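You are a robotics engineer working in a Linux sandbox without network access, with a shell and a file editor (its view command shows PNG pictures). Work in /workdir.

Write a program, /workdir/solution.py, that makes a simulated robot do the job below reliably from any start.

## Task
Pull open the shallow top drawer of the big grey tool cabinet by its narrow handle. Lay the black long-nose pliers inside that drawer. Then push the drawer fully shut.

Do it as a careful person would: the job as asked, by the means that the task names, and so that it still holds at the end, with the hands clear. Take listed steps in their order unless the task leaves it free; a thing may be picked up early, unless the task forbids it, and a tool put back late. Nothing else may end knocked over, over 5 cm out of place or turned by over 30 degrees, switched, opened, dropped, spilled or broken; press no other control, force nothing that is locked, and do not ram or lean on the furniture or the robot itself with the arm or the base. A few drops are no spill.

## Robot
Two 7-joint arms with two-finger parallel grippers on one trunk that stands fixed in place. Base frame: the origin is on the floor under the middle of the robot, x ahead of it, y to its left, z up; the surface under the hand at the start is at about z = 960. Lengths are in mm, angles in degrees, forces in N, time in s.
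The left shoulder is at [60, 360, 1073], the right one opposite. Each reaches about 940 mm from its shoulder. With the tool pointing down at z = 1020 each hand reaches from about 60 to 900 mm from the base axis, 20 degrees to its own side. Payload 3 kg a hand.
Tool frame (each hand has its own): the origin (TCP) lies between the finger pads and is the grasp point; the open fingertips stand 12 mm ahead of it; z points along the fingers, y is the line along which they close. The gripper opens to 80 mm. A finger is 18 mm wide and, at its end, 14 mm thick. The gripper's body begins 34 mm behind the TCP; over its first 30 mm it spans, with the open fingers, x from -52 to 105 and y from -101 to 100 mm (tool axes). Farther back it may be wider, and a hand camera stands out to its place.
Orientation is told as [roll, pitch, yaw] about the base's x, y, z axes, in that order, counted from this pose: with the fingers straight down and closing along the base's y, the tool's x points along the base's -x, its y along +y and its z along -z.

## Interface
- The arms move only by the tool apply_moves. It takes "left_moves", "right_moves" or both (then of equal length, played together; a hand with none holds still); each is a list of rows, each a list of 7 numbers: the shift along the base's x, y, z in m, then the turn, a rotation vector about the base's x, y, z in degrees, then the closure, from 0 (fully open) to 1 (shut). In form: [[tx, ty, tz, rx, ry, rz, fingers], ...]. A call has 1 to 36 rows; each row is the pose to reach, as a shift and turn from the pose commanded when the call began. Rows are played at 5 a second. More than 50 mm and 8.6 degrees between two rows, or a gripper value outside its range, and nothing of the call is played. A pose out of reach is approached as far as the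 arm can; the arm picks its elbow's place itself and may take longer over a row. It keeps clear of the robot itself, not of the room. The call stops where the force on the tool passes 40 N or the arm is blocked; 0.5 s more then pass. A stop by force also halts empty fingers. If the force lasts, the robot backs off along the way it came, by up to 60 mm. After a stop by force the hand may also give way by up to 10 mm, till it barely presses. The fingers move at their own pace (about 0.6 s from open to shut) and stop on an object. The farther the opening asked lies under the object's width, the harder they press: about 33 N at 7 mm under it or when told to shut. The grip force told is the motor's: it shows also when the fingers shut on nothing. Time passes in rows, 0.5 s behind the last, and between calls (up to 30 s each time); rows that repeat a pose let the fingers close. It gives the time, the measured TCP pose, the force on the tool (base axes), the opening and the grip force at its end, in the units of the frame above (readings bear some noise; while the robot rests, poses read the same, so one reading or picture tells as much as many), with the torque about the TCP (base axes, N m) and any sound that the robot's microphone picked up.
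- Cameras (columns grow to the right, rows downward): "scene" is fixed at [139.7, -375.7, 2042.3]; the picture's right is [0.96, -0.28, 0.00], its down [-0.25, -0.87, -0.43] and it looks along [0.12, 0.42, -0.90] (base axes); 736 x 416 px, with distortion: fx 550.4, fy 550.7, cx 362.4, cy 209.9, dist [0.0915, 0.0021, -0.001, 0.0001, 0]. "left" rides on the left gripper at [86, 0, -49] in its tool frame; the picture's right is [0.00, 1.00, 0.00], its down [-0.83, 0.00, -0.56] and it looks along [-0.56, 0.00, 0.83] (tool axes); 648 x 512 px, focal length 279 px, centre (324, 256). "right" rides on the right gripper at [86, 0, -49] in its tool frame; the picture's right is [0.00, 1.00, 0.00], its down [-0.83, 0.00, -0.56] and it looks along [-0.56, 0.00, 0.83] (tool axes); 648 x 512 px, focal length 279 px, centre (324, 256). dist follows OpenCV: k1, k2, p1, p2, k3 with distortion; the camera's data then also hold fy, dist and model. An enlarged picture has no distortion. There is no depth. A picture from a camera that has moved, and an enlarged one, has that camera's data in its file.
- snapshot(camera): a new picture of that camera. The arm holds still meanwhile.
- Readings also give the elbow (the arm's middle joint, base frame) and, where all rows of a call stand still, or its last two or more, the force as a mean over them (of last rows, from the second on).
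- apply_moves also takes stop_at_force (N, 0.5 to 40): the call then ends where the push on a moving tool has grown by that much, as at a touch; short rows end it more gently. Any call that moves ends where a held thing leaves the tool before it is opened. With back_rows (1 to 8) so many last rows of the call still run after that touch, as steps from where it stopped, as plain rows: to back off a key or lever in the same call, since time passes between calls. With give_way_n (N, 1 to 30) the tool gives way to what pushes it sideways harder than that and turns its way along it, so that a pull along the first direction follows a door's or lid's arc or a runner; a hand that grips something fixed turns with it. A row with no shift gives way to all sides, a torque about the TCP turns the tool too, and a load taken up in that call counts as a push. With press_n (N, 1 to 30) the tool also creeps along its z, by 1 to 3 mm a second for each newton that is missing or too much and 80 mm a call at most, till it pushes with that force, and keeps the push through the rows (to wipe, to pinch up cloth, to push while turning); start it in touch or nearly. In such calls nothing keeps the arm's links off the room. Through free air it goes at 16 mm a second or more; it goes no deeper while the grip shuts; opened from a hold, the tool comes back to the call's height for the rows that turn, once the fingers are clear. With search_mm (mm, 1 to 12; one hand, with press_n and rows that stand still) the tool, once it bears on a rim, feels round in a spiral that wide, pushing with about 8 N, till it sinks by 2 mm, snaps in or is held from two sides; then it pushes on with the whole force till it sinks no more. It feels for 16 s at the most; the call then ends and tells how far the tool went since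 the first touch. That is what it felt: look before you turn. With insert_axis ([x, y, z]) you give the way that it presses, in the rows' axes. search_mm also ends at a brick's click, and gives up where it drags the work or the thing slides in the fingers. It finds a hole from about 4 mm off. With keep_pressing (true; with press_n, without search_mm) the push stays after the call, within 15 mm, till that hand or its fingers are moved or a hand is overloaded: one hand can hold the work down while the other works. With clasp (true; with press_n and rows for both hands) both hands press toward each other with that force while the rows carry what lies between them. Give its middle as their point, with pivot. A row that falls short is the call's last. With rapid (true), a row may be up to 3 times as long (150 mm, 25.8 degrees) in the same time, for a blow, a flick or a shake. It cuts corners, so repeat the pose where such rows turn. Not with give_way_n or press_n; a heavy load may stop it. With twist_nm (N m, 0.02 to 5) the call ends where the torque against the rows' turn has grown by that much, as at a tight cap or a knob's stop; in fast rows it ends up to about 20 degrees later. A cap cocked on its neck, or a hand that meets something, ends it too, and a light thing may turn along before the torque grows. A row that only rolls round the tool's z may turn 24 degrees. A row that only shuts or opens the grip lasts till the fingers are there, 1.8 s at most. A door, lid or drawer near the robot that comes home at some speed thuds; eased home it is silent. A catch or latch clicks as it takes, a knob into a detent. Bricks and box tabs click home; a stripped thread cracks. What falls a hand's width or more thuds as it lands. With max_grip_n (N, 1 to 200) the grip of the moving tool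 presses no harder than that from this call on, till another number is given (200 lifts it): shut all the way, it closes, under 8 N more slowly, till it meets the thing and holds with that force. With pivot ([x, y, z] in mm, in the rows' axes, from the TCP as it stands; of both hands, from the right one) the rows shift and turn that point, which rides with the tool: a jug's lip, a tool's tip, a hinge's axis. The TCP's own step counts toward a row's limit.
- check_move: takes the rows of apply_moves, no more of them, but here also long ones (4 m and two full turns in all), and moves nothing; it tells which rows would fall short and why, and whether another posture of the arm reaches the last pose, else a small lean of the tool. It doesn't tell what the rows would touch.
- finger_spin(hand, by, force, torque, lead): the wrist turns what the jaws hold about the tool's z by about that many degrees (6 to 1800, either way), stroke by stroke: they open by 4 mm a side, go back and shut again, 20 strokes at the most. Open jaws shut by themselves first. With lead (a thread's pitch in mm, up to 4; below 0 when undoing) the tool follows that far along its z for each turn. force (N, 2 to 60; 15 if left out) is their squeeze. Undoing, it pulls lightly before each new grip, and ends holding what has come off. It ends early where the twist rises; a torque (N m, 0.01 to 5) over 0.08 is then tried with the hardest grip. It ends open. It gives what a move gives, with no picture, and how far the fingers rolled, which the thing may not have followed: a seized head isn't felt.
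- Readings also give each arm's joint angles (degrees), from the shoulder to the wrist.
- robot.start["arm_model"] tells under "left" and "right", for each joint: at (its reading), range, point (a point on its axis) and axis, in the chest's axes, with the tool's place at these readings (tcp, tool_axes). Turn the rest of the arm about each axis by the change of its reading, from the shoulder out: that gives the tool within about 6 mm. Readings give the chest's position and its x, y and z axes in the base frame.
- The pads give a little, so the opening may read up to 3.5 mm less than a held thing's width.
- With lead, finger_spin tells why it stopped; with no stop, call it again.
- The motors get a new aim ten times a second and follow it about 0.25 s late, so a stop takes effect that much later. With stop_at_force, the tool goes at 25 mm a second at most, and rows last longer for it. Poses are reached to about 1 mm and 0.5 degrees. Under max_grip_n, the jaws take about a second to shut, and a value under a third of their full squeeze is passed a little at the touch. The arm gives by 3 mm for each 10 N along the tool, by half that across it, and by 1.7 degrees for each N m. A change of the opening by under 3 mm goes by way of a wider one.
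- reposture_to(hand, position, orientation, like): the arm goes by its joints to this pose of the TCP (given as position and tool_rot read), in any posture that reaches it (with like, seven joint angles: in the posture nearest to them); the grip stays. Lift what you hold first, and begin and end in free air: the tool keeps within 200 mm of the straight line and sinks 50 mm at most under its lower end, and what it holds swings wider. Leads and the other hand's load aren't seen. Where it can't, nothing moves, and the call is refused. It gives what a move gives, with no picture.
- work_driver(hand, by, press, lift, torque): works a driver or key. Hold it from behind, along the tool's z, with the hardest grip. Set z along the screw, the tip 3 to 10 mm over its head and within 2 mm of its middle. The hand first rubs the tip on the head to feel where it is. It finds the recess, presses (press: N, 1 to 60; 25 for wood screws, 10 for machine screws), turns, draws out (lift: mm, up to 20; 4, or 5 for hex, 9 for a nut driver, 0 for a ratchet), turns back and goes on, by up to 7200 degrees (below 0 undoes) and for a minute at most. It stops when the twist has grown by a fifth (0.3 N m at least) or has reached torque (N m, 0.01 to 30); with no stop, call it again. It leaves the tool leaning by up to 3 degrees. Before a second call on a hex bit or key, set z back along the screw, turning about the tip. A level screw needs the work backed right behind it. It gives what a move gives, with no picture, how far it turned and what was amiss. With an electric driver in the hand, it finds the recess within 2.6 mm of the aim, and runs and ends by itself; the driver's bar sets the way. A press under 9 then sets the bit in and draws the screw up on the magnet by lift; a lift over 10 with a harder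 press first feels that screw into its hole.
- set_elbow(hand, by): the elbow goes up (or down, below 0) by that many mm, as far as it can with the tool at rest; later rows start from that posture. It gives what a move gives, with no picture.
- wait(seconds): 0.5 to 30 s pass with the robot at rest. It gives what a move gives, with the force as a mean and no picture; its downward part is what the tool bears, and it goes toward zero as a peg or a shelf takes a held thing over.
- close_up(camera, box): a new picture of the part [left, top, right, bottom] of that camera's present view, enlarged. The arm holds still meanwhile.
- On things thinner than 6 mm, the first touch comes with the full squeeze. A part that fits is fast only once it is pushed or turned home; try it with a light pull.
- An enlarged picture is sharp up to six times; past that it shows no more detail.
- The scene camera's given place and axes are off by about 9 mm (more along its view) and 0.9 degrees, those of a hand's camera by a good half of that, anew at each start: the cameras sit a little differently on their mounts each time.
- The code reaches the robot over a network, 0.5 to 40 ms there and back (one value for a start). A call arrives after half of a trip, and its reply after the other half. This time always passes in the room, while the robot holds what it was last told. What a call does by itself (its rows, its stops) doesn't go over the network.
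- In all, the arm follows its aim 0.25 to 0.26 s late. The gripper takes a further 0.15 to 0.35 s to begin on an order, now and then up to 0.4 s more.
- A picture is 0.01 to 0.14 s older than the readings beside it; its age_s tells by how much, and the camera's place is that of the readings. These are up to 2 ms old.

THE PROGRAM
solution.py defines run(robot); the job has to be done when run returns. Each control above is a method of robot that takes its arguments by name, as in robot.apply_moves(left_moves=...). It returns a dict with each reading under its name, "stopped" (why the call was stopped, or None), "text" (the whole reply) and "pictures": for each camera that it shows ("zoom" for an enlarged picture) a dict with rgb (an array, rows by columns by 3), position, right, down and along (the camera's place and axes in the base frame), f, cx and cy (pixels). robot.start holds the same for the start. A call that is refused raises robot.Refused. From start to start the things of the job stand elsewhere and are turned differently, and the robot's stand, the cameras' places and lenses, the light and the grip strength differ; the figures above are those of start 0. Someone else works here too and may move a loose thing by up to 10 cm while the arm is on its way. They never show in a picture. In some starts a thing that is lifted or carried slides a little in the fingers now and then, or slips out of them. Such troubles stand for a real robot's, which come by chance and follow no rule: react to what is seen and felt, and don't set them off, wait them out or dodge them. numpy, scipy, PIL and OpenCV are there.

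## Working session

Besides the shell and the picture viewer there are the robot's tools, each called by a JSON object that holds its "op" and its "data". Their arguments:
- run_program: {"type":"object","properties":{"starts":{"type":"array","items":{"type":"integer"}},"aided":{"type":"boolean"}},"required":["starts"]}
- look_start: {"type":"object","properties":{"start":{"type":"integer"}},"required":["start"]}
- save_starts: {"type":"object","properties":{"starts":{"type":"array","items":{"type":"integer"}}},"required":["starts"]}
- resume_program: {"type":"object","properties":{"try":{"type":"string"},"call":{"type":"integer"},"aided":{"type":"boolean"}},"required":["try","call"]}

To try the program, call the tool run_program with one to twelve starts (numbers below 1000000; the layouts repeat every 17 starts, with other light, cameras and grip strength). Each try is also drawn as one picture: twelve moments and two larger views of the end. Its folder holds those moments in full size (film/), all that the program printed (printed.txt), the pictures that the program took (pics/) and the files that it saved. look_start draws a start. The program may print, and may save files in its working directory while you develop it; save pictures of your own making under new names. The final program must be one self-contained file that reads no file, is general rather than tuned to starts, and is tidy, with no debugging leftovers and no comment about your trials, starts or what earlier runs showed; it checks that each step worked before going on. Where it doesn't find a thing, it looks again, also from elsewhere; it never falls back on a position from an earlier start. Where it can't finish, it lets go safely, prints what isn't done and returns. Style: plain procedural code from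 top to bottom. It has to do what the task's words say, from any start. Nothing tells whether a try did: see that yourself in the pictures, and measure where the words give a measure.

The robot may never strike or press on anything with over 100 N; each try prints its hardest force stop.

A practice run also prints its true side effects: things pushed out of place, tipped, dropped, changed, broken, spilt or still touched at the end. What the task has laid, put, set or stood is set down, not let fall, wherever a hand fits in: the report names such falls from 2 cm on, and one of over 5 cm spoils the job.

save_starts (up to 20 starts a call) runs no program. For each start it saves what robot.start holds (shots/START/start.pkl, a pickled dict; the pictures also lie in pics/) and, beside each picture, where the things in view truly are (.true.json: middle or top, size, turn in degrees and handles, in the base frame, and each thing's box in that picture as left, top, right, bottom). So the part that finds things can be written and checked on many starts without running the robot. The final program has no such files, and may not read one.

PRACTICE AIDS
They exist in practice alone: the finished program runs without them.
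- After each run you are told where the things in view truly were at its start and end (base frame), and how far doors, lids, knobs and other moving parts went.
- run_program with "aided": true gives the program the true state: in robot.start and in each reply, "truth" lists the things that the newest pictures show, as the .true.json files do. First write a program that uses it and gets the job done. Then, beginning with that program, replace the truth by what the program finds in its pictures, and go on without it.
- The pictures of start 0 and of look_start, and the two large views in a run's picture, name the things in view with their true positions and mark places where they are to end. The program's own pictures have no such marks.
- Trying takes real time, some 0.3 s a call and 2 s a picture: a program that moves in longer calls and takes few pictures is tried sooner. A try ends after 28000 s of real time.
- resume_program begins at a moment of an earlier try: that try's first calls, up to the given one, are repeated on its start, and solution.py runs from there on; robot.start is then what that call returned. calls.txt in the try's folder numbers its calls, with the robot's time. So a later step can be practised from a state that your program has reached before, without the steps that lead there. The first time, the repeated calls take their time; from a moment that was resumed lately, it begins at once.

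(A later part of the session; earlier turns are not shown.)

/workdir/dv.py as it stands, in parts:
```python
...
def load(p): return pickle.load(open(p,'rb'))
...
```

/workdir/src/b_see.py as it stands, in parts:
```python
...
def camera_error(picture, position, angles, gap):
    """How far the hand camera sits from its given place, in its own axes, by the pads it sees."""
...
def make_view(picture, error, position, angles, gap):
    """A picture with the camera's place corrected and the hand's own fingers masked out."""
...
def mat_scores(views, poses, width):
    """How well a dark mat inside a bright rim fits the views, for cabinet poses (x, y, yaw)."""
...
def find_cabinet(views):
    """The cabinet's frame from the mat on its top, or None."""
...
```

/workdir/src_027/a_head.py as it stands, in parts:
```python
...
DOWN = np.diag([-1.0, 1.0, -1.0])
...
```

{"op": "run_program", "data": {"starts": [200,201,202,203,204,205,206,207,208,209,210,211], "aided": false}}

```text
start 200: the program ran to its end; ended at 128 s after 56 calls; force stops 0; side effects: none; picture: runs/028_start200/film.png
truly, at the start (base frame, mm): top tool cabinet drawer middle [701.0, -130.0, 872.0], slid to 0.0 (shut 0.0, open 375.0); long-nose pliers middle [767.0, 110.0, 966.0], turned 63.0 degrees; hand brush middle [660.0, -202.0, 999.0], turned -90.0 degrees; pliers handle middle [743.0, 112.0, 966.0], turned to -0.0 degrees (shut 0.0, open 30.0); pinion gear middle [906.0, 387.0, 912.0], turned 83.0 degrees; pinion gear middle [903.0, 412.0, 912.0], turned -9.0 degrees; parts scale tare button middle [574.0, 395.0, 759.0], slid to -0.0 (shut 0.0, open 2.0)
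truly, at the end (base frame, mm): top tool cabinet drawer middle [701.0, -130.0, 872.0], slid to -0.0 (shut 0.0, open 375.0); long-nose pliers middle [728.0, -28.0, 858.0], turned 180.0 degrees; hand brush middle [660.0, -202.0, 999.0], turned -90.0 degrees
truly, parts that move: top tool cabinet drawer slides from 0 (shut) to 375 (open) mm: 0 at the start, 0 to 287.3 on the way, -0 at the end; pliers handle turns from 0 (shut) to 30 (open) degrees: -0 at the start, -0 to -0 on the way, -0 at the end; parts scale tare button slides from 0 (shut) to 2 (open) mm: -0 at the start, -0 to -0 on the way, -0 at the end; second tool cabinet drawer slides from 0 (shut) to 375 (open) mm: 0 at the start, 0 to 0 on the way, 0 at the end; third tool cabinet drawer slides from 0 (shut) to 375 (open) mm: 0 at the start, 0 to 0 on the way, 0 at the end; fourth tool cabinet drawer slides from 0 (shut) to 375 (open) mm: 0 at the start, 0 to 0 on the way, 0 at the end; top right small parts cabinet drawer slides from 0 (shut) to 117 (open) mm: 0 at the start, 0 to 0 on the way, 0 at the end; middle right small parts cabinet drawer slides from 0 (shut) to 117 (open) mm: 0 at the start, 0 to 0 on the way, 0 at the end
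Done: the pliers lie in the top drawer and it is shut.

start 201: the program ran to its end; ended at 115 s after 53 calls; force stops 0; side effects: none; picture: runs/028_start201/film.png
truly, at the start (base frame, mm): top tool cabinet drawer middle [751.0, -180.0, 872.0], slid to 0.0 (shut 0.0, open 375.0); long-nose pliers middle [716.0, 75.0, 966.0], turned -178.0 degrees; pliers handle middle [725.0, 53.0, 966.0], turned to -0.0 degrees (shut 0.0, open 30.0); hand brush middle [710.0, -190.0, 999.0], turned -90.0 degrees; dustpan middle [910.0, -240.0, 992.0], turned -90.0 degrees; pinion gear middle [956.0, 337.0, 912.0], turned 83.0 degrees
truly, at the end (base frame, mm): top tool cabinet drawer middle [751.0, -180.0, 872.0], slid to -0.0 (shut 0.0, open 375.0); long-nose pliers middle [782.0, -90.0, 858.0], turned -178.0 degrees; hand brush middle [710.0, -190.0, 999.0], turned -90.0 degrees
truly, parts that move: top tool cabinet drawer slides from 0 (shut) to 375 (open) mm: 0 at the start, 0 to 288.8 on the way, -0 at the end; pliers handle turns from 0 (shut) to 30 (open) degrees: -0 at the start, -0 to 0.5 on the way, 0.3 at the end; second tool cabinet drawer slides from 0 (shut) to 375 (open) mm: 0 at the start, 0 to 0 on the way, 0 at the end; third tool cabinet drawer slides from 0 (shut) to 375 (open) mm: 0 at the start, 0 to 0 on the way, 0 at the end; fourth tool cabinet drawer slides from 0 (shut) to 375 (open) mm: 0 at the start, 0 to 0 on the way, 0 at the end; top right small parts cabinet drawer slides from 0 (shut) to 117 (open) mm: 0 at the start, 0 to 0 on the way, 0 at the end; parts scale tare button slides from 0 (shut) to 2 (open) mm: -0 at the start, -0 to -0 on the way, -0 at the end; middle right small parts cabinet drawer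 slides from 0 (shut) to 117 (open) mm: 0 at the start, 0 to 0 on the way, 0 at the end
Done: the pliers lie in the top drawer and it is shut.

start 202: the program ran to its end; ended at 122 s after 55 calls; force stops 0; side effects: none; picture: runs/028_start202/film.png
truly, at the start (base frame, mm): top tool cabinet drawer middle [651.0, -130.0, 872.0], slid to 0.0 (shut 0.0, open 375.0); long-nose pliers middle [689.0, 154.0, 966.0], turned -4.0 degrees; hand brush middle [610.0, -63.0, 999.0], turned -90.0 degrees; pliers handle middle [681.0, 177.0, 966.0], turned to -0.0 degrees (shut 0.0, open 30.0); dustpan middle [810.0, -113.0, 992.0], turned -90.0 degrees
truly, at the end (base frame, mm): top tool cabinet drawer middle [651.0, -130.0, 872.0], slid to -0.0 (shut 0.0, open 375.0); long-nose pliers middle [672.0, -32.0, 858.0], turned 180.0 degrees; hand brush middle [610.0, -63.0, 999.0], turned -90.0 degrees
truly, parts that move: top tool cabinet drawer slides from 0 (shut) to 375 (open) mm: 0 at the start, 0 to 287.6 on the way, -0 at the end; pliers handle turns from 0 (shut) to 30 (open) degrees: -0 at the start, -0 to 0.5 on the way, -0 at the end; second tool cabinet drawer slides from 0 (shut) to 375 (open) mm: 0 at the start, 0 to 0 on the way, 0 at the end; third tool cabinet drawer slides from 0 (shut) to 375 (open) mm: 0 at the start, 0 to 0 on the way, 0 at the end; fourth tool cabinet drawer slides from 0 (shut) to 375 (open) mm: 0 at the start, 0 to 0 on the way, 0 at the end; top right small parts cabinet drawer slides from 0 (shut) to 117 (open) mm: 0 at the start, 0 to 0 on the way, 0 at the end; middle right small parts cabinet drawer slides from 0 (shut) to 117 (open) mm: 0 at the start, 0 to 0 on the way, 0 at the end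; parts scale tare button slides from 0 (shut) to 2 (open) mm: -0 at the start, -0 to -0 on the way, -0 at the end
Done: the pliers lie in the top drawer and it is shut.

start 203: the program ran to its end; ended at 29 s after 14 calls; force stops 0; side effects: none; picture: runs/028_start203/film.png
truly, at the start (base frame, mm): top tool cabinet drawer middle [751.0, -130.0, 872.0], slid to 0.0 (shut 0.0, open 375.0); long-nose pliers middle [732.0, 104.0, 966.0], turned 22.0 degrees; hand brush middle [710.0, -139.0, 999.0], turned -90.0 degrees; dustpan middle [910.0, -189.0, 992.0], turned -90.0 degrees; pliers handle middle [716.0, 121.0, 966.0], turned to -0.0 degrees (shut 0.0, open 30.0); second tool cabinet drawer middle [751.0, -130.0, 779.0], slid to 0.0 (shut 0.0, open 375.0)
truly, at the end (base frame, mm): top tool cabinet drawer middle [751.0, -130.0, 872.0], slid to 0.0 (shut 0.0, open 375.0); long-nose pliers middle [732.0, 104.0, 966.0], turned 22.0 degrees
truly, parts that move: top tool cabinet drawer slides from 0 (shut) to 375 (open) mm: 0 at the start, 0 to 0 on the way, 0 at the end; pliers handle turns from 0 (shut) to 30 (open) degrees: -0 at the start, -0 to -0 on the way, -0 at the end; second tool cabinet drawer slides from 0 (shut) to 375 (open) mm: 0 at the start, 0 to 0 on the way, 0 at the end
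Stopped because the tool cabinet was not found. Not done: open the top drawer, lay the pliers in it, shut the drawer.

start 204: the program ran to its end; ended at 151 s after 78 calls; force stops 0; side effects: none; picture: runs/028_start204/film.png
truly, at the start (base frame, mm): top tool cabinet drawer middle [601.0, -130.0, 872.0], slid to 0.0 (shut 0.0, open 375.0); long-nose pliers middle [592.0, 161.0, 966.0], turned -180.0 degrees; hand brush middle [560.0, -68.0, 999.0], turned -90.0 degrees; pliers handle middle [601.0, 139.0, 966.0], turned to -0.0 degrees (shut 0.0, open 30.0); dustpan middle [760.0, -118.0, 992.0], turned -90.0 degrees
truly, at the end (base frame, mm): top tool cabinet drawer middle [601.0, -130.0, 872.0], slid to -0.0 (shut 0.0, open 375.0); long-nose pliers middle [608.0, -41.0, 858.0], turned -177.0 degrees; hand brush middle [560.0, -68.0, 999.0], turned -90.0 degrees
truly, parts that move: top tool cabinet drawer slides from 0 (shut) to 375 (open) mm: 0 at the start, 0 to 254.5 on the way, -0 at the end; pliers handle turns from 0 (shut) to 30 (open) degrees: -0 at the start, -0 to 2.6 on the way, 2.5 at the end; second tool cabinet drawer slides from 0 (shut) to 375 (open) mm: 0 at the start, 0 to 0 on the way, 0 at the end; third tool cabinet drawer slides from 0 (shut) to 375 (open) mm: 0 at the start, 0 to 0 on the way, 0 at the end; fourth tool cabinet drawer slides from 0 (shut) to 375 (open) mm: 0 at the start, 0 to 0 on the way, 0 at the end; top right small parts cabinet drawer slides from 0 (shut) to 117 (open) mm: 0 at the start, 0 to 0 on the way, 0 at the end; middle right small parts cabinet drawer slides from 0 (shut) to 117 (open) mm: 0 at the start, 0 to 0 on the way, 0 at the end; parts scale tare button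 slides from 0 (shut) to 2 (open) mm: -0 at the start, -0 to -0 on the way, -0 at the end
Done: the pliers lie in the top drawer and it is shut.

start 205: the program ran to its end; ended at 112 s after 53 calls; force stops 0; side effects: none; picture: runs/028_start205/film.png
truly, at the start (base frame, mm): top tool cabinet drawer middle [601.0, -130.0, 872.0], slid to 0.0 (shut 0.0, open 375.0); long-nose pliers middle [734.0, 67.0, 966.0], turned 157.0 degrees; hand brush middle [560.0, -224.0, 999.0], turned -90.0 degrees; dustpan middle [760.0, -274.0, 992.0], turned -90.0 degrees; pliers handle middle [734.0, 43.0, 966.0], turned to -0.0 degrees (shut 0.0, open 30.0); second tool cabinet drawer middle [601.0, -130.0, 779.0], slid to 0.0 (shut 0.0, open 375.0)
truly, at the end (base frame, mm): top tool cabinet drawer middle [601.0, -130.0, 872.0], slid to -0.0 (shut 0.0, open 375.0); long-nose pliers middle [609.0, -37.0, 858.0], turned 179.0 degrees; hand brush middle [560.0, -224.0, 999.0], turned -90.0 degrees
truly, parts that move: top tool cabinet drawer slides from 0 (shut) to 375 (open) mm: 0 at the start, 0 to 254.2 on the way, -0 at the end; pliers handle turns from 0 (shut) to 30 (open) degrees: -0 at the start, -0 to -0 on the way, -0 at the end; second tool cabinet drawer slides from 0 (shut) to 375 (open) mm: 0 at the start, 0 to 0 on the way, 0 at the end; third tool cabinet drawer slides from 0 (shut) to 375 (open) mm: 0 at the start, 0 to 0 on the way, 0 at the end; fourth tool cabinet drawer slides from 0 (shut) to 375 (open) mm: 0 at the start, 0 to 0 on the way, 0 at the end; top right small parts cabinet drawer slides from 0 (shut) to 117 (open) mm: 0 at the start, 0 to 0 on the way, 0 at the end; middle right small parts cabinet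 drawer slides from 0 (shut) to 117 (open) mm: 0 at the start, 0 to 0 on the way, 0 at the end; bottom right small parts cabinet drawer slides from 0 (shut) to 117 (open) mm: 0 at the start, 0 to 0 on the way, 0 at the end
Done: the pliers lie in the top drawer and it is shut.

start 206: the program ran to its end; ended at 191 s after 96 calls; force stops 1, the hardest at 40 N; side effects: none; picture: runs/028_start206/film.png
truly, at the start (base frame, mm): top tool cabinet drawer middle [751.0, -480.0, 872.0], slid to 0.0 (shut 0.0, open 375.0); long-nose pliers middle [916.0, -246.0, 966.0], turned 170.0 degrees; hand brush middle [710.0, -588.0, 999.0], turned -90.0 degrees; parts scale tare button middle [624.0, 45.0, 759.0], slid to -0.0 (shut 0.0, open 2.0)
truly, at the end (base frame, mm): top tool cabinet drawer middle [751.0, -480.0, 872.0], slid to -0.0 (shut 0.0, open 375.0); long-nose pliers middle [779.0, -380.0, 858.0], turned -180.0 degrees
truly, parts that move: top tool cabinet drawer slides from 0 (shut) to 375 (open) mm: 0 at the start, 0 to 287.2 on the way, -0 at the end; parts scale tare button slides from 0 (shut) to 2 (open) mm: -0 at the start, -0 to -0 on the way, -0 at the end; second tool cabinet drawer slides from 0 (shut) to 375 (open) mm: 0 at the start, 0 to 0 on the way, 0 at the end; pliers handle turns from 0 (shut) to 30 (open) degrees: -0 at the start, -0 to -0 on the way, -0 at the end; third tool cabinet drawer slides from 0 (shut) to 375 (open) mm: 0 at the start, 0 to 0 on the way, 0 at the end; fourth tool cabinet drawer slides from 0 (shut) to 375 (open) mm: 0 at the start, 0 to 0 on the way, 0 at the end; top right small parts cabinet drawer slides from 0 (shut) to 117 (open) mm: 0 at the start, 0 to 0 on the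 way, 0 at the end; light switch rocker turns from -7 (shut) to 7 (open) degrees: 7 at the start, 7 to 7 on the way, 7 at the end
The pliers slipped out of the fingers; looking for them.
Done: the pliers lie in the top drawer and it is shut.

start 207: the program ran to its end; ended at 160 s after 82 calls; force stops 0; side effects: none; picture: runs/028_start207/film.png
truly, at the start (base frame, mm): top tool cabinet drawer middle [701.0, -130.0, 872.0], slid to 0.0 (shut 0.0, open 375.0); long-nose pliers middle [820.0, 166.0, 966.0], turned 9.0 degrees; hand brush middle [660.0, -65.0, 999.0], turned -90.0 degrees; pliers handle middle [808.0, 187.0, 966.0], turned to 0.3 degrees (shut 0.0, open 30.0); dustpan middle [860.0, -115.0, 992.0], turned -90.0 degrees
truly, at the end (base frame, mm): top tool cabinet drawer middle [701.0, -130.0, 872.0], slid to -0.0 (shut 0.0, open 375.0); long-nose pliers middle [731.0, -37.0, 858.0], turned -178.0 degrees; hand brush middle [660.0, -65.0, 999.0], turned -90.0 degrees
truly, parts that move: top tool cabinet drawer slides from 0 (shut) to 375 (open) mm: 0 at the start, 0 to 287.7 on the way, -0 at the end; pliers handle turns from 0 (shut) to 30 (open) degrees: 0.3 at the start, 0.3 to 3.3 on the way, 3.2 at the end; second tool cabinet drawer slides from 0 (shut) to 375 (open) mm: 0 at the start, 0 to 0 on the way, 0 at the end; third tool cabinet drawer slides from 0 (shut) to 375 (open) mm: 0 at the start, 0 to 0 on the way, 0 at the end; fourth tool cabinet drawer slides from 0 (shut) to 375 (open) mm: 0 at the start, 0 to 0 on the way, 0 at the end; light switch rocker turns from -7 (shut) to 7 (open) degrees: 7 at the start, 7 to 7 on the way, 7 at the end; top right small parts cabinet drawer slides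 from 0 (shut) to 117 (open) mm: 0 at the start, 0 to 0 on the way, 0 at the end; middle right small parts cabinet drawer slides from 0 (shut) to 117 (open) mm: 0 at the start, 0 to 0 on the way, 0 at the end
Done: the pliers lie in the top drawer and it is shut.

start 208: the program ran to its end; ended at 164 s after 77 calls; force stops 0; side effects: none; picture: runs/028_start208/film.png
truly, at the start (base frame, mm): top tool cabinet drawer middle [751.0, -80.0, 872.0], slid to 0.0 (shut 0.0, open 375.0); long-nose pliers middle [950.0, 165.0, 966.0], turned -169.0 degrees; hand brush middle [710.0, -173.0, 999.0], turned -90.0 degrees
truly, at the end (base frame, mm): top tool cabinet drawer middle [751.0, -80.0, 872.0], slid to -0.0 (shut 0.0, open 375.0); long-nose pliers middle [777.0, 13.0, 858.0], turned -179.0 degrees; hand brush middle [710.0, -173.0, 999.0], turned -90.0 degrees
truly, parts that move: top tool cabinet drawer slides from 0 (shut) to 375 (open) mm: 0 at the start, 0 to 287.4 on the way, -0 at the end; second tool cabinet drawer slides from 0 (shut) to 375 (open) mm: 0 at the start, 0 to 0 on the way, 0 at the end; third tool cabinet drawer slides from 0 (shut) to 375 (open) mm: 0 at the start, 0 to 0 on the way, 0 at the end; fourth tool cabinet drawer slides from 0 (shut) to 375 (open) mm: 0 at the start, 0 to 0 on the way, 0 at the end; pliers handle turns from 0 (shut) to 30 (open) degrees: -0 at the start, -0 to -0 on the way, -0 at the end; light switch rocker turns from -7 (shut) to 7 (open) degrees: 7 at the start, 7 to 7 on the way, 7 at the end; top right small parts cabinet drawer slides from 0 (shut) to 117 (open) mm: 0 at the start, 0 to 0 on the way, 0 at the end; middle right small parts cabinet drawer slides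 from 0 (shut) to 117 (open) mm: 0 at the start, 0 to 0 on the way, 0 at the end
Done: the pliers lie in the top drawer and it is shut.

start 209: the program ran to its end; ended at 192 s after 99 calls; force stops 0; side effects: none; picture: runs/028_start209/film.png
truly, at the start (base frame, mm): top tool cabinet drawer middle [701.0, -180.0, 872.0], slid to 0.0 (shut 0.0, open 375.0); long-nose pliers middle [706.0, 113.0, 966.0], turned 174.0 degrees; hand brush middle [660.0, -88.0, 999.0], turned -90.0 degrees; pliers handle middle [713.0, 90.0, 966.0], turned to -0.0 degrees (shut 0.0, open 30.0); dustpan middle [860.0, -138.0, 992.0], turned -90.0 degrees
truly, at the end (base frame, mm): top tool cabinet drawer middle [701.0, -180.0, 872.0], slid to -0.0 (shut 0.0, open 375.0); long-nose pliers middle [718.0, -91.0, 858.0], turned 178.0 degrees; hand brush middle [660.0, -88.0, 999.0], turned -90.0 degrees
truly, parts that move: top tool cabinet drawer slides from 0 (shut) to 375 (open) mm: 0 at the start, 0 to 287.8 on the way, -0 at the end; pliers handle turns from 0 (shut) to 30 (open) degrees: -0 at the start, -0 to 0.2 on the way, -0 at the end; second tool cabinet drawer slides from 0 (shut) to 375 (open) mm: 0 at the start, 0 to 0 on the way, 0 at the end; third tool cabinet drawer slides from 0 (shut) to 375 (open) mm: 0 at the start, 0 to 0 on the way, 0 at the end; fourth tool cabinet drawer slides from 0 (shut) to 375 (open) mm: 0 at the start, 0 to 0 on the way, 0 at the end; light switch rocker turns from -7 (shut) to 7 (open) degrees: 7 at the start, 7 to 7 on the way, 7 at the end; top right small parts cabinet drawer slides from 0 (shut) to 117 (open) mm: 0 at the start, 0 to 0 on the way, 0 at the end; middle right small parts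 cabinet drawer slides from 0 (shut) to 117 (open) mm: 0 at the start, 0 to 0 on the way, 0 at the end
Done: the pliers lie in the top drawer and it is shut.

start 210: the program ran to its end; ended at 126 s after 55 calls; force stops 0; side effects: none; picture: runs/028_start210/film.png
truly, at the start (base frame, mm): top tool cabinet drawer middle [751.0, -180.0, 872.0], slid to 0.0 (shut 0.0, open 375.0); long-nose pliers middle [744.0, -6.0, 966.0], turned -173.0 degrees; hand brush middle [710.0, -244.0, 999.0], turned -90.0 degrees; pliers handle middle [756.0, -27.0, 966.0], turned to -0.0 degrees (shut 0.0, open 30.0); pinion gear middle [956.0, 337.0, 912.0], turned 83.0 degrees; pinion gear middle [953.0, 362.0, 912.0], turned -9.0 degrees; pinion gear middle [983.0, 333.0, 912.0], turned -37.0 degrees; dustpan middle [910.0, -294.0, 992.0], turned -90.0 degrees; pinion gear middle [958.0, 393.0, 912.0], turned 115.0 degrees; parts scale tare button middle [624.0, 345.0, 759.0], slid to -0.0 (shut 0.0, open 2.0); top right small parts cabinet drawer middle [1000.0, 363.0, 925.0], slid to 0.0 (shut 0.0, open 117.0)
truly, at the end (base frame, mm): top tool cabinet drawer middle [751.0, -180.0, 872.0], slid to -0.0 (shut 0.0, open 375.0); long-nose pliers middle [781.0, -88.0, 858.0], turned 179.0 degrees; hand brush middle [710.0, -244.0, 999.0], turned -90.0 degrees
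truly, parts that move: top tool cabinet drawer slides from 0 (shut) to 375 (open) mm: 0 at the start, 0 to 288 on the way, -0 at the end; pliers handle turns from 0 (shut) to 30 (open) degrees: -0 at the start, -0 to -0 on the way, -0 at the end; parts scale tare button slides from 0 (shut) to 2 (open) mm: -0 at the start, -0 to -0 on the way, -0 at the end; top right small parts cabinet drawer slides from 0 (shut) to 117 (open) mm: 0 at the start, 0 to 0 on the way, 0 at the end; second tool cabinet drawer slides from 0 (shut) to 375 (open) mm: 0 at the start, 0 to 0 on the way, 0 at the end; third tool cabinet drawer slides from 0 (shut) to 375 (open) mm: 0 at the start, 0 to 0 on the way, 0 at the end; fourth tool cabinet drawer slides from 0 (shut) to 375 (open) mm: 0 at the start, 0 to 0 on the way, 0 at the end
Done: the pliers lie in the top drawer and it is shut.

start 211: the program ran to its end; ended at 152 s after 73 calls; force stops 0; side effects: none; picture: runs/028_start211/film.png
truly, at the start (base frame, mm): top tool cabinet drawer middle [701.0, -180.0, 872.0], slid to 0.0 (shut 0.0, open 375.0); long-nose pliers middle [804.0, 106.0, 966.0], turned 14.0 degrees; pliers handle middle [789.0, 125.0, 966.0], turned to -0.0 degrees (shut 0.0, open 30.0); hand brush middle [660.0, -80.0, 999.0], turned -90.0 degrees; pinion gear middle [906.0, 337.0, 912.0], turned 83.0 degrees; pinion gear middle [903.0, 362.0, 912.0], turned -9.0 degrees; pinion gear middle [933.0, 333.0, 912.0], turned -37.0 degrees; pinion gear middle [908.0, 393.0, 912.0], turned 115.0 degrees; pinion gear middle [937.0, 363.0, 912.0], turned -113.0 degrees; top right small parts cabinet drawer middle [950.0, 363.0, 925.0], slid to 0.0 (shut 0.0, open 117.0); pinion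 gear middle [938.0, 395.0, 912.0], turned 85.0 degrees; bearing bush middle [904.0, 445.0, 910.0], turned -62.0 degrees
truly, at the end (base frame, mm): top tool cabinet drawer middle [701.0, -180.0, 872.0], slid to -0.0 (shut 0.0, open 375.0); long-nose pliers middle [737.0, -78.0, 858.0], turned 179.0 degrees; hand brush middle [660.0, -80.0, 999.0], turned -90.0 degrees
truly, parts that move: top tool cabinet drawer slides from 0 (shut) to 375 (open) mm: 0 at the start, 0 to 288.2 on the way, -0 at the end; pliers handle turns from 0 (shut) to 30 (open) degrees: -0 at the start, -0 to 0.4 on the way, -0 at the end; top right small parts cabinet drawer slides from 0 (shut) to 117 (open) mm: 0 at the start, 0 to 0 on the way, 0 at the end; second tool cabinet drawer slides from 0 (shut) to 375 (open) mm: 0 at the start, 0 to 0 on the way, 0 at the end; third tool cabinet drawer slides from 0 (shut) to 375 (open) mm: 0 at the start, 0 to 0 on the way, 0 at the end; fourth tool cabinet drawer slides from 0 (shut) to 375 (open) mm: 0 at the start, 0 to 0 on the way, 0 at the end; middle right small parts cabinet drawer slides from 0 (shut) to 117 (open) mm: 0 at the start, 0 to 0 on the way, 0 at the end; top left small parts cabinet drawer slides from 0 (shut) to 117 (open) mm: 0 at the start, 0 to 0 on the way, 0 at the end
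Done: the pliers lie in the top drawer and it is shut.
```

```bash
cd /workdir; ls runs/028_start203 runs/028_start203/pics; cat runs/028_start203/calls.txt; cat dv.py; cat mont.py
```

```text
runs/028_start203:
calls.txt
film
film.png
pics
printed.txt
solution.py

runs/028_start203/pics:
000_left.json
000_left.png
000_right.json
000_right.png
000_scene.json
000_scene.png
002_right.json
002_right.png
005_left.json
005_left.png
007_left.json
007_left.png
010_right.json
010_right.png
013_right.json
013_right.png
015_left.json
015_left.png
1 2.4 s apply_moves
2 2.4 s snapshot
3 5.2 s apply_moves
4 5.2 s snapshot
5 10.2 s apply_moves
6 10.2 s snapshot
7 12.3 s apply_moves
8 12.3 s snapshot
9 18.7 s apply_moves
10 18.7 s snapshot
11 20.7 s apply_moves
12 20.7 s snapshot
13 27.7 s apply_moves
14 29.0 s apply_moves
"""dev helpers: load the sources, draw obstacle maps"""
import pickle,sys,glob,time
exec(''.join(open(f'/workdir/src/{n}.py').read() for n in ('a_head','b_see','c_plan','d_job')))
np.set_printoptions(suppress=True,precision=1,linewidth=200)
def load(p): return pickle.load(open(p,'rb'))
def regrey(v): return dict(v,grey=log_grey(v['rgb']),clear=v['clear']>0)
def plan_picture(cab,obs,extra=(),size=0.9):
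    im=np.full((int(820*size),int(760*size),3),255,np.uint8)
    px=lambda L:(np.c_[380-L[:,1],520-L[:,0]]*size).astype(int)
    L=to_local(cab,obs); L=L[np.argsort(L[:,2])]; L=L[L[:,2]<1045]
    col=cv2.applyColorMap(np.clip((L[:,2]-850)/195*255,0,255).astype(np.uint8)[:,None],cv2.COLORMAP_JET)[:,0]
    for p,c in zip(px(L),col): cv2.circle(im,tuple(map(int,p)),2,tuple(map(int,c)),-1)
    for pts in extra:
        for p in px(to_local(cab,pts)): cv2.circle(im,tuple(map(int,p)),1,(0,0,0),-1)
    return im
def side(*ims,h=None):
    h=h or max(i.shape[0] for i in ims)
    return np.hstack([cv2.resize(i,(int(i.shape[1]*h/i.shape[0]),h),interpolation=cv2.INTER_AREA) for i in ims])
def bgr(v,gamma=0.6): return (255*(v['rgb'][...,::-1]/255.)**gamma).astype(np.uint8)
import sys,cv2,numpy as np
# mont.py out cols scale files...
out,cols,sc=sys.argv[1],int(sys.argv[2]),float(sys.argv[3])
ims=[]
for f in sys.argv[4:]:
    im=cv2.imread(f); im=(255*(im/255.)**0.65).astype(np.uint8)
    im=cv2.resize(im,(int(648*sc),int(512*sc)),interpolation=cv2.INTER_AREA); cv2.putText(im,f.replace('runs/','').replace('/pics',''),(4,14),0,0.45,(0,255,255),1); ims.append(im)
while len(ims)%cols: ims.append(ims[0]*0)
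cv2.imwrite(out,np.vstack([np.hstack(ims[i:i+cols]) for i in range(0,len(ims),cols)]))
```

View /workdir/runs/028_start203/film.png

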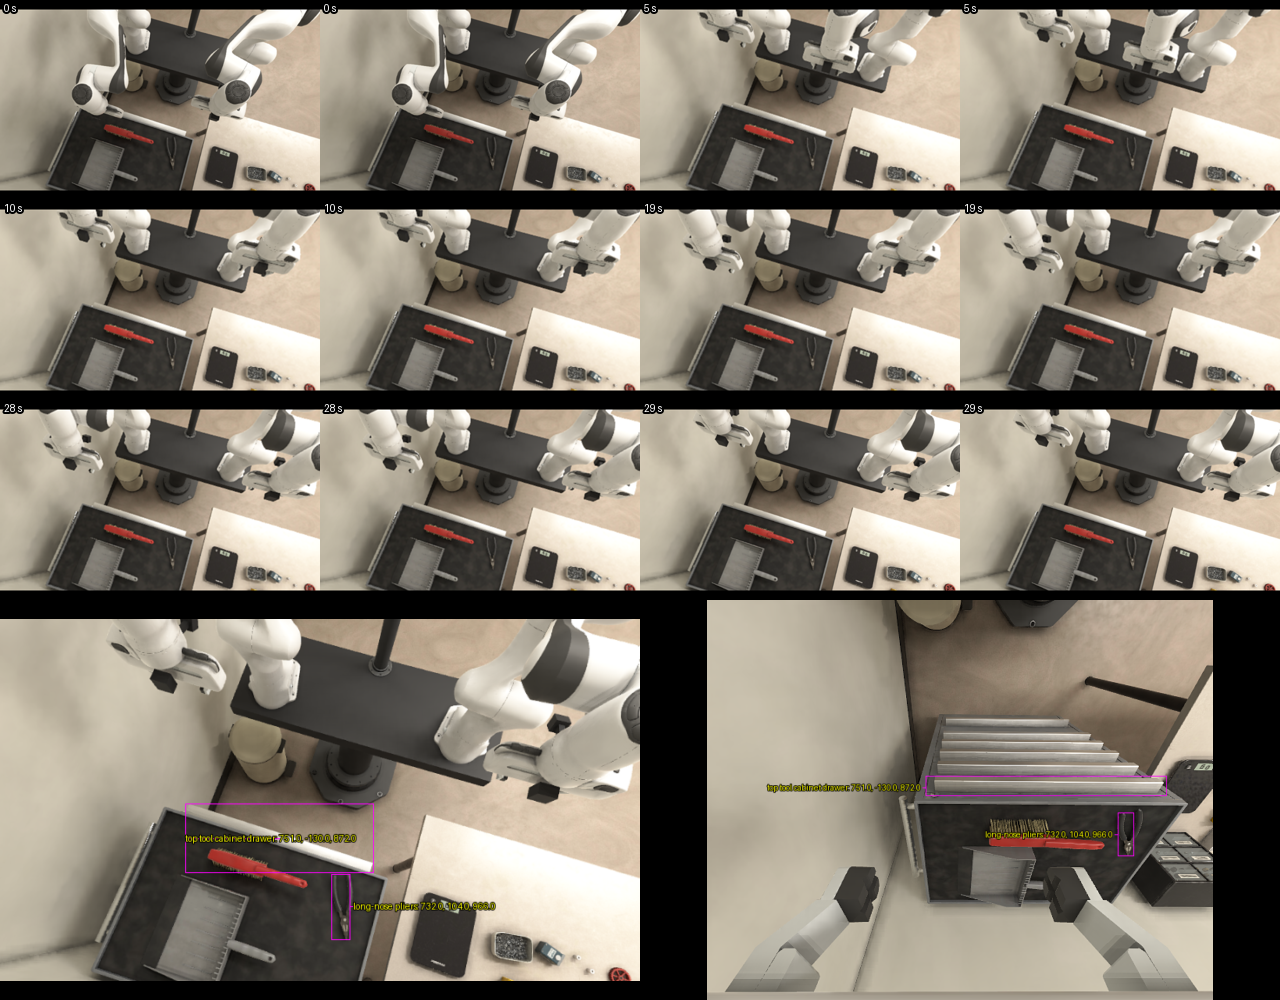

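```bash
cd /workdir && cat runs/028_start203/pics/002_right.json; echo; python3 mont.py v1.png 3 0.66 runs/028_start203/pics/{002_right,005_left,007_left,010_right,013_right,015_left}.png
```

```text
{"position": [303.3, -357.4, 1375.2], "right": [0.0021, 1.0, -0.0006], "down": [0.6536, -0.0008, 0.7569], "along": [0.7569, -0.002, -0.6536], "f": 278.9, "cx": 324.0, "cy": 256.0, "age_s": 0.104}
```

View /workdir/v1.png

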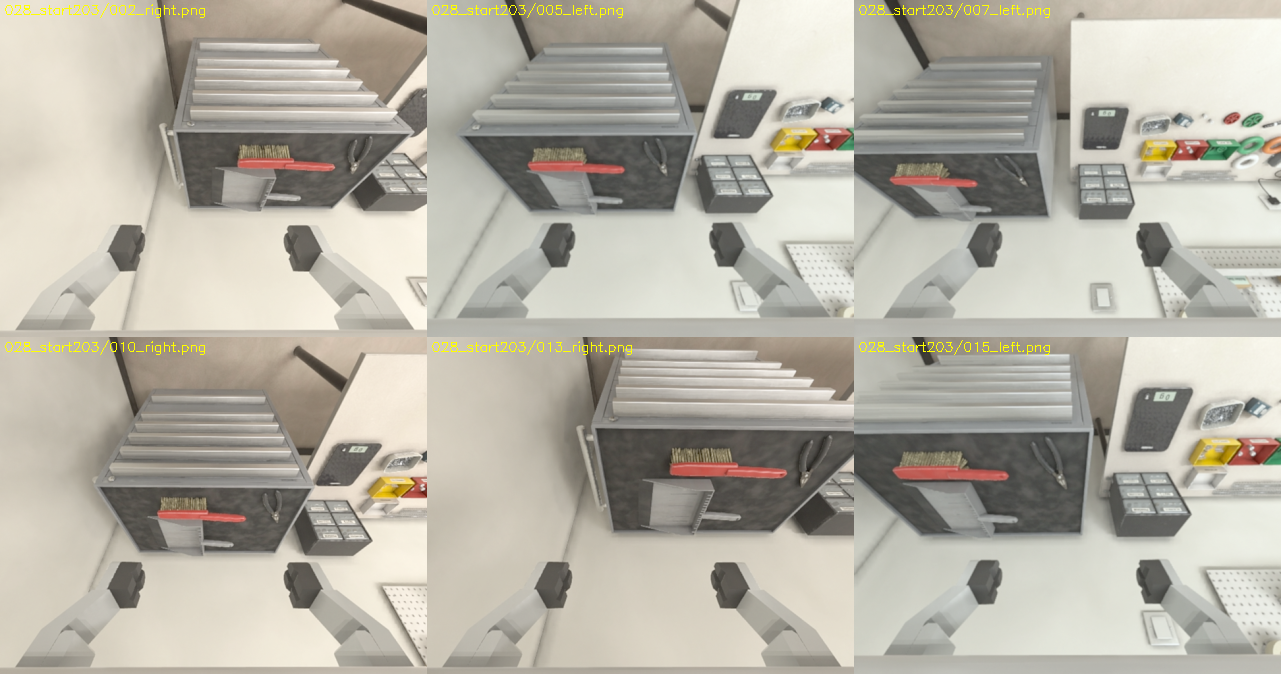

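```bash
cd /workdir && cat > off.py <<'E'
"""offline views from a run's pics"""
from dv import *
import json,os
def tool_of(pic):
    C=np.array([pic['right'],pic['down'],pic['along']]).T
    T=np.array([[0,1,0],[-0.8290,0,-0.5592],[-0.5592,0,0.8290]]).T
    U,_,V=np.linalg.svd(C@T.T); R=U@V
    return np.array(pic['position'])-R@[86,0,-49], Rotation.from_matrix(R@DOWN).as_euler('xyz',degrees=True)
def pic_of(f):
    p=json.load(open(f[:-4]+'.json')); p={k:np.array(v) if isinstance(v,list) else v for k,v in p.items()}
    p['rgb']=cv2.imread(f)[...,::-1].copy(); return p
def survey_views(d,n=2):
    cam={};views=[]
    for f in sorted(glob.glob(d+'/pics/0*.png')):
        if os.path.basename(f).startswith('000'): continue
        p=pic_of(f); pos,ang=tool_of(p); hand=f.split('_')[-1][:-4]
        if hand not in cam: cam[hand]=camera_error(p,pos,ang,80.0)
        views.append(make_view(p,cam[hand][0],pos,ang,80.0))
        if len(views)==n: break
    return views,cam
E
python3 - <<'E'
from off import *
views,cam=survey_views('runs/028_start203',6)
print(cam)
for n in (2,4,6):
    V=views[:n]
    coarse = np.array(list(itertools.product(range(300, 800, 16), range(-700, 700, 16), range(-24, 25, 4))), float)
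    scores = np.concatenate([mat_scores(V, part, 14.0) for part in np.array_split(coarse, 8)])
    o=np.argsort(-scores)[:5]; print(n,[(coarse[i].tolist(),round(float(scores[i]),2)) for i in o])
    print(find_cabinet(V))
    for w in (14,8,4,2.5): print(w, mat_scores(V,np.array([[585.5,-130,0]]),w))
for v in views:
    best=np.array([585.5,-130,0])
    for spacing, width in ((5.0, 8.0), (2.0, 4.0), (0.6, 2.5)):
        trials = best + np.array(list(itertools.product(range(-4, 5), repeat=3))) * [spacing, spacing, spacing / 6]
        s = mat_scores([v], trials, width); best = trials[s.argmax()]
    print(best,s.max())
E
```

```text
{'right': (array([-0.6,  0.4, -4.8]), 0.6769938468933105), 'left': (array([-0.9,  0.4, -9.1]), 0.6371222734451294)}
2 [([588.0, -140.0, 0.0], 0.62), ([588.0, -124.0, 0.0], 0.57), ([572.0, -140.0, 0.0], 0.5), ([588.0, -156.0, 0.0], 0.46), ([572.0, -124.0, 0.0], 0.44)]
None
14 [0.6]
8 [0.5]
4 [0.3]
2.5 [0.2]
4 [([588.0, -140.0, 0.0], 0.62), ([588.0, -124.0, 0.0], 0.58), ([572.0, -140.0, 0.0], 0.5), ([572.0, -124.0, 0.0], 0.45), ([588.0, -156.0, 4.0], 0.45)]
None
14 [0.6]
8 [0.5]
4 [0.3]
2.5 [0.2]
6 [([588.0, -140.0, 0.0], 0.64), ([588.0, -124.0, 0.0], 0.58), ([572.0, -140.0, 0.0], 0.51), ([588.0, -156.0, 4.0], 0.46), ([588.0, -124.0, -4.0], 0.45)]
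None
14 [0.6]
8 [0.5]
4 [0.3]
2.5 [0.2]
[ 579.3 -134.8   -0.5] 0.3860112380981445
[ 588.1 -126.6    0.2] 0.4869635772705078
[ 590.5 -129.6    0.2] 0.42233678568964417
[ 578.1 -133.2   -0.6] 0.43219867706298826
[ 582.9 -133.8   -0.6] 0.5770075777743725
[ 587.7 -131.8    0.3] 0.5494693798965282
```

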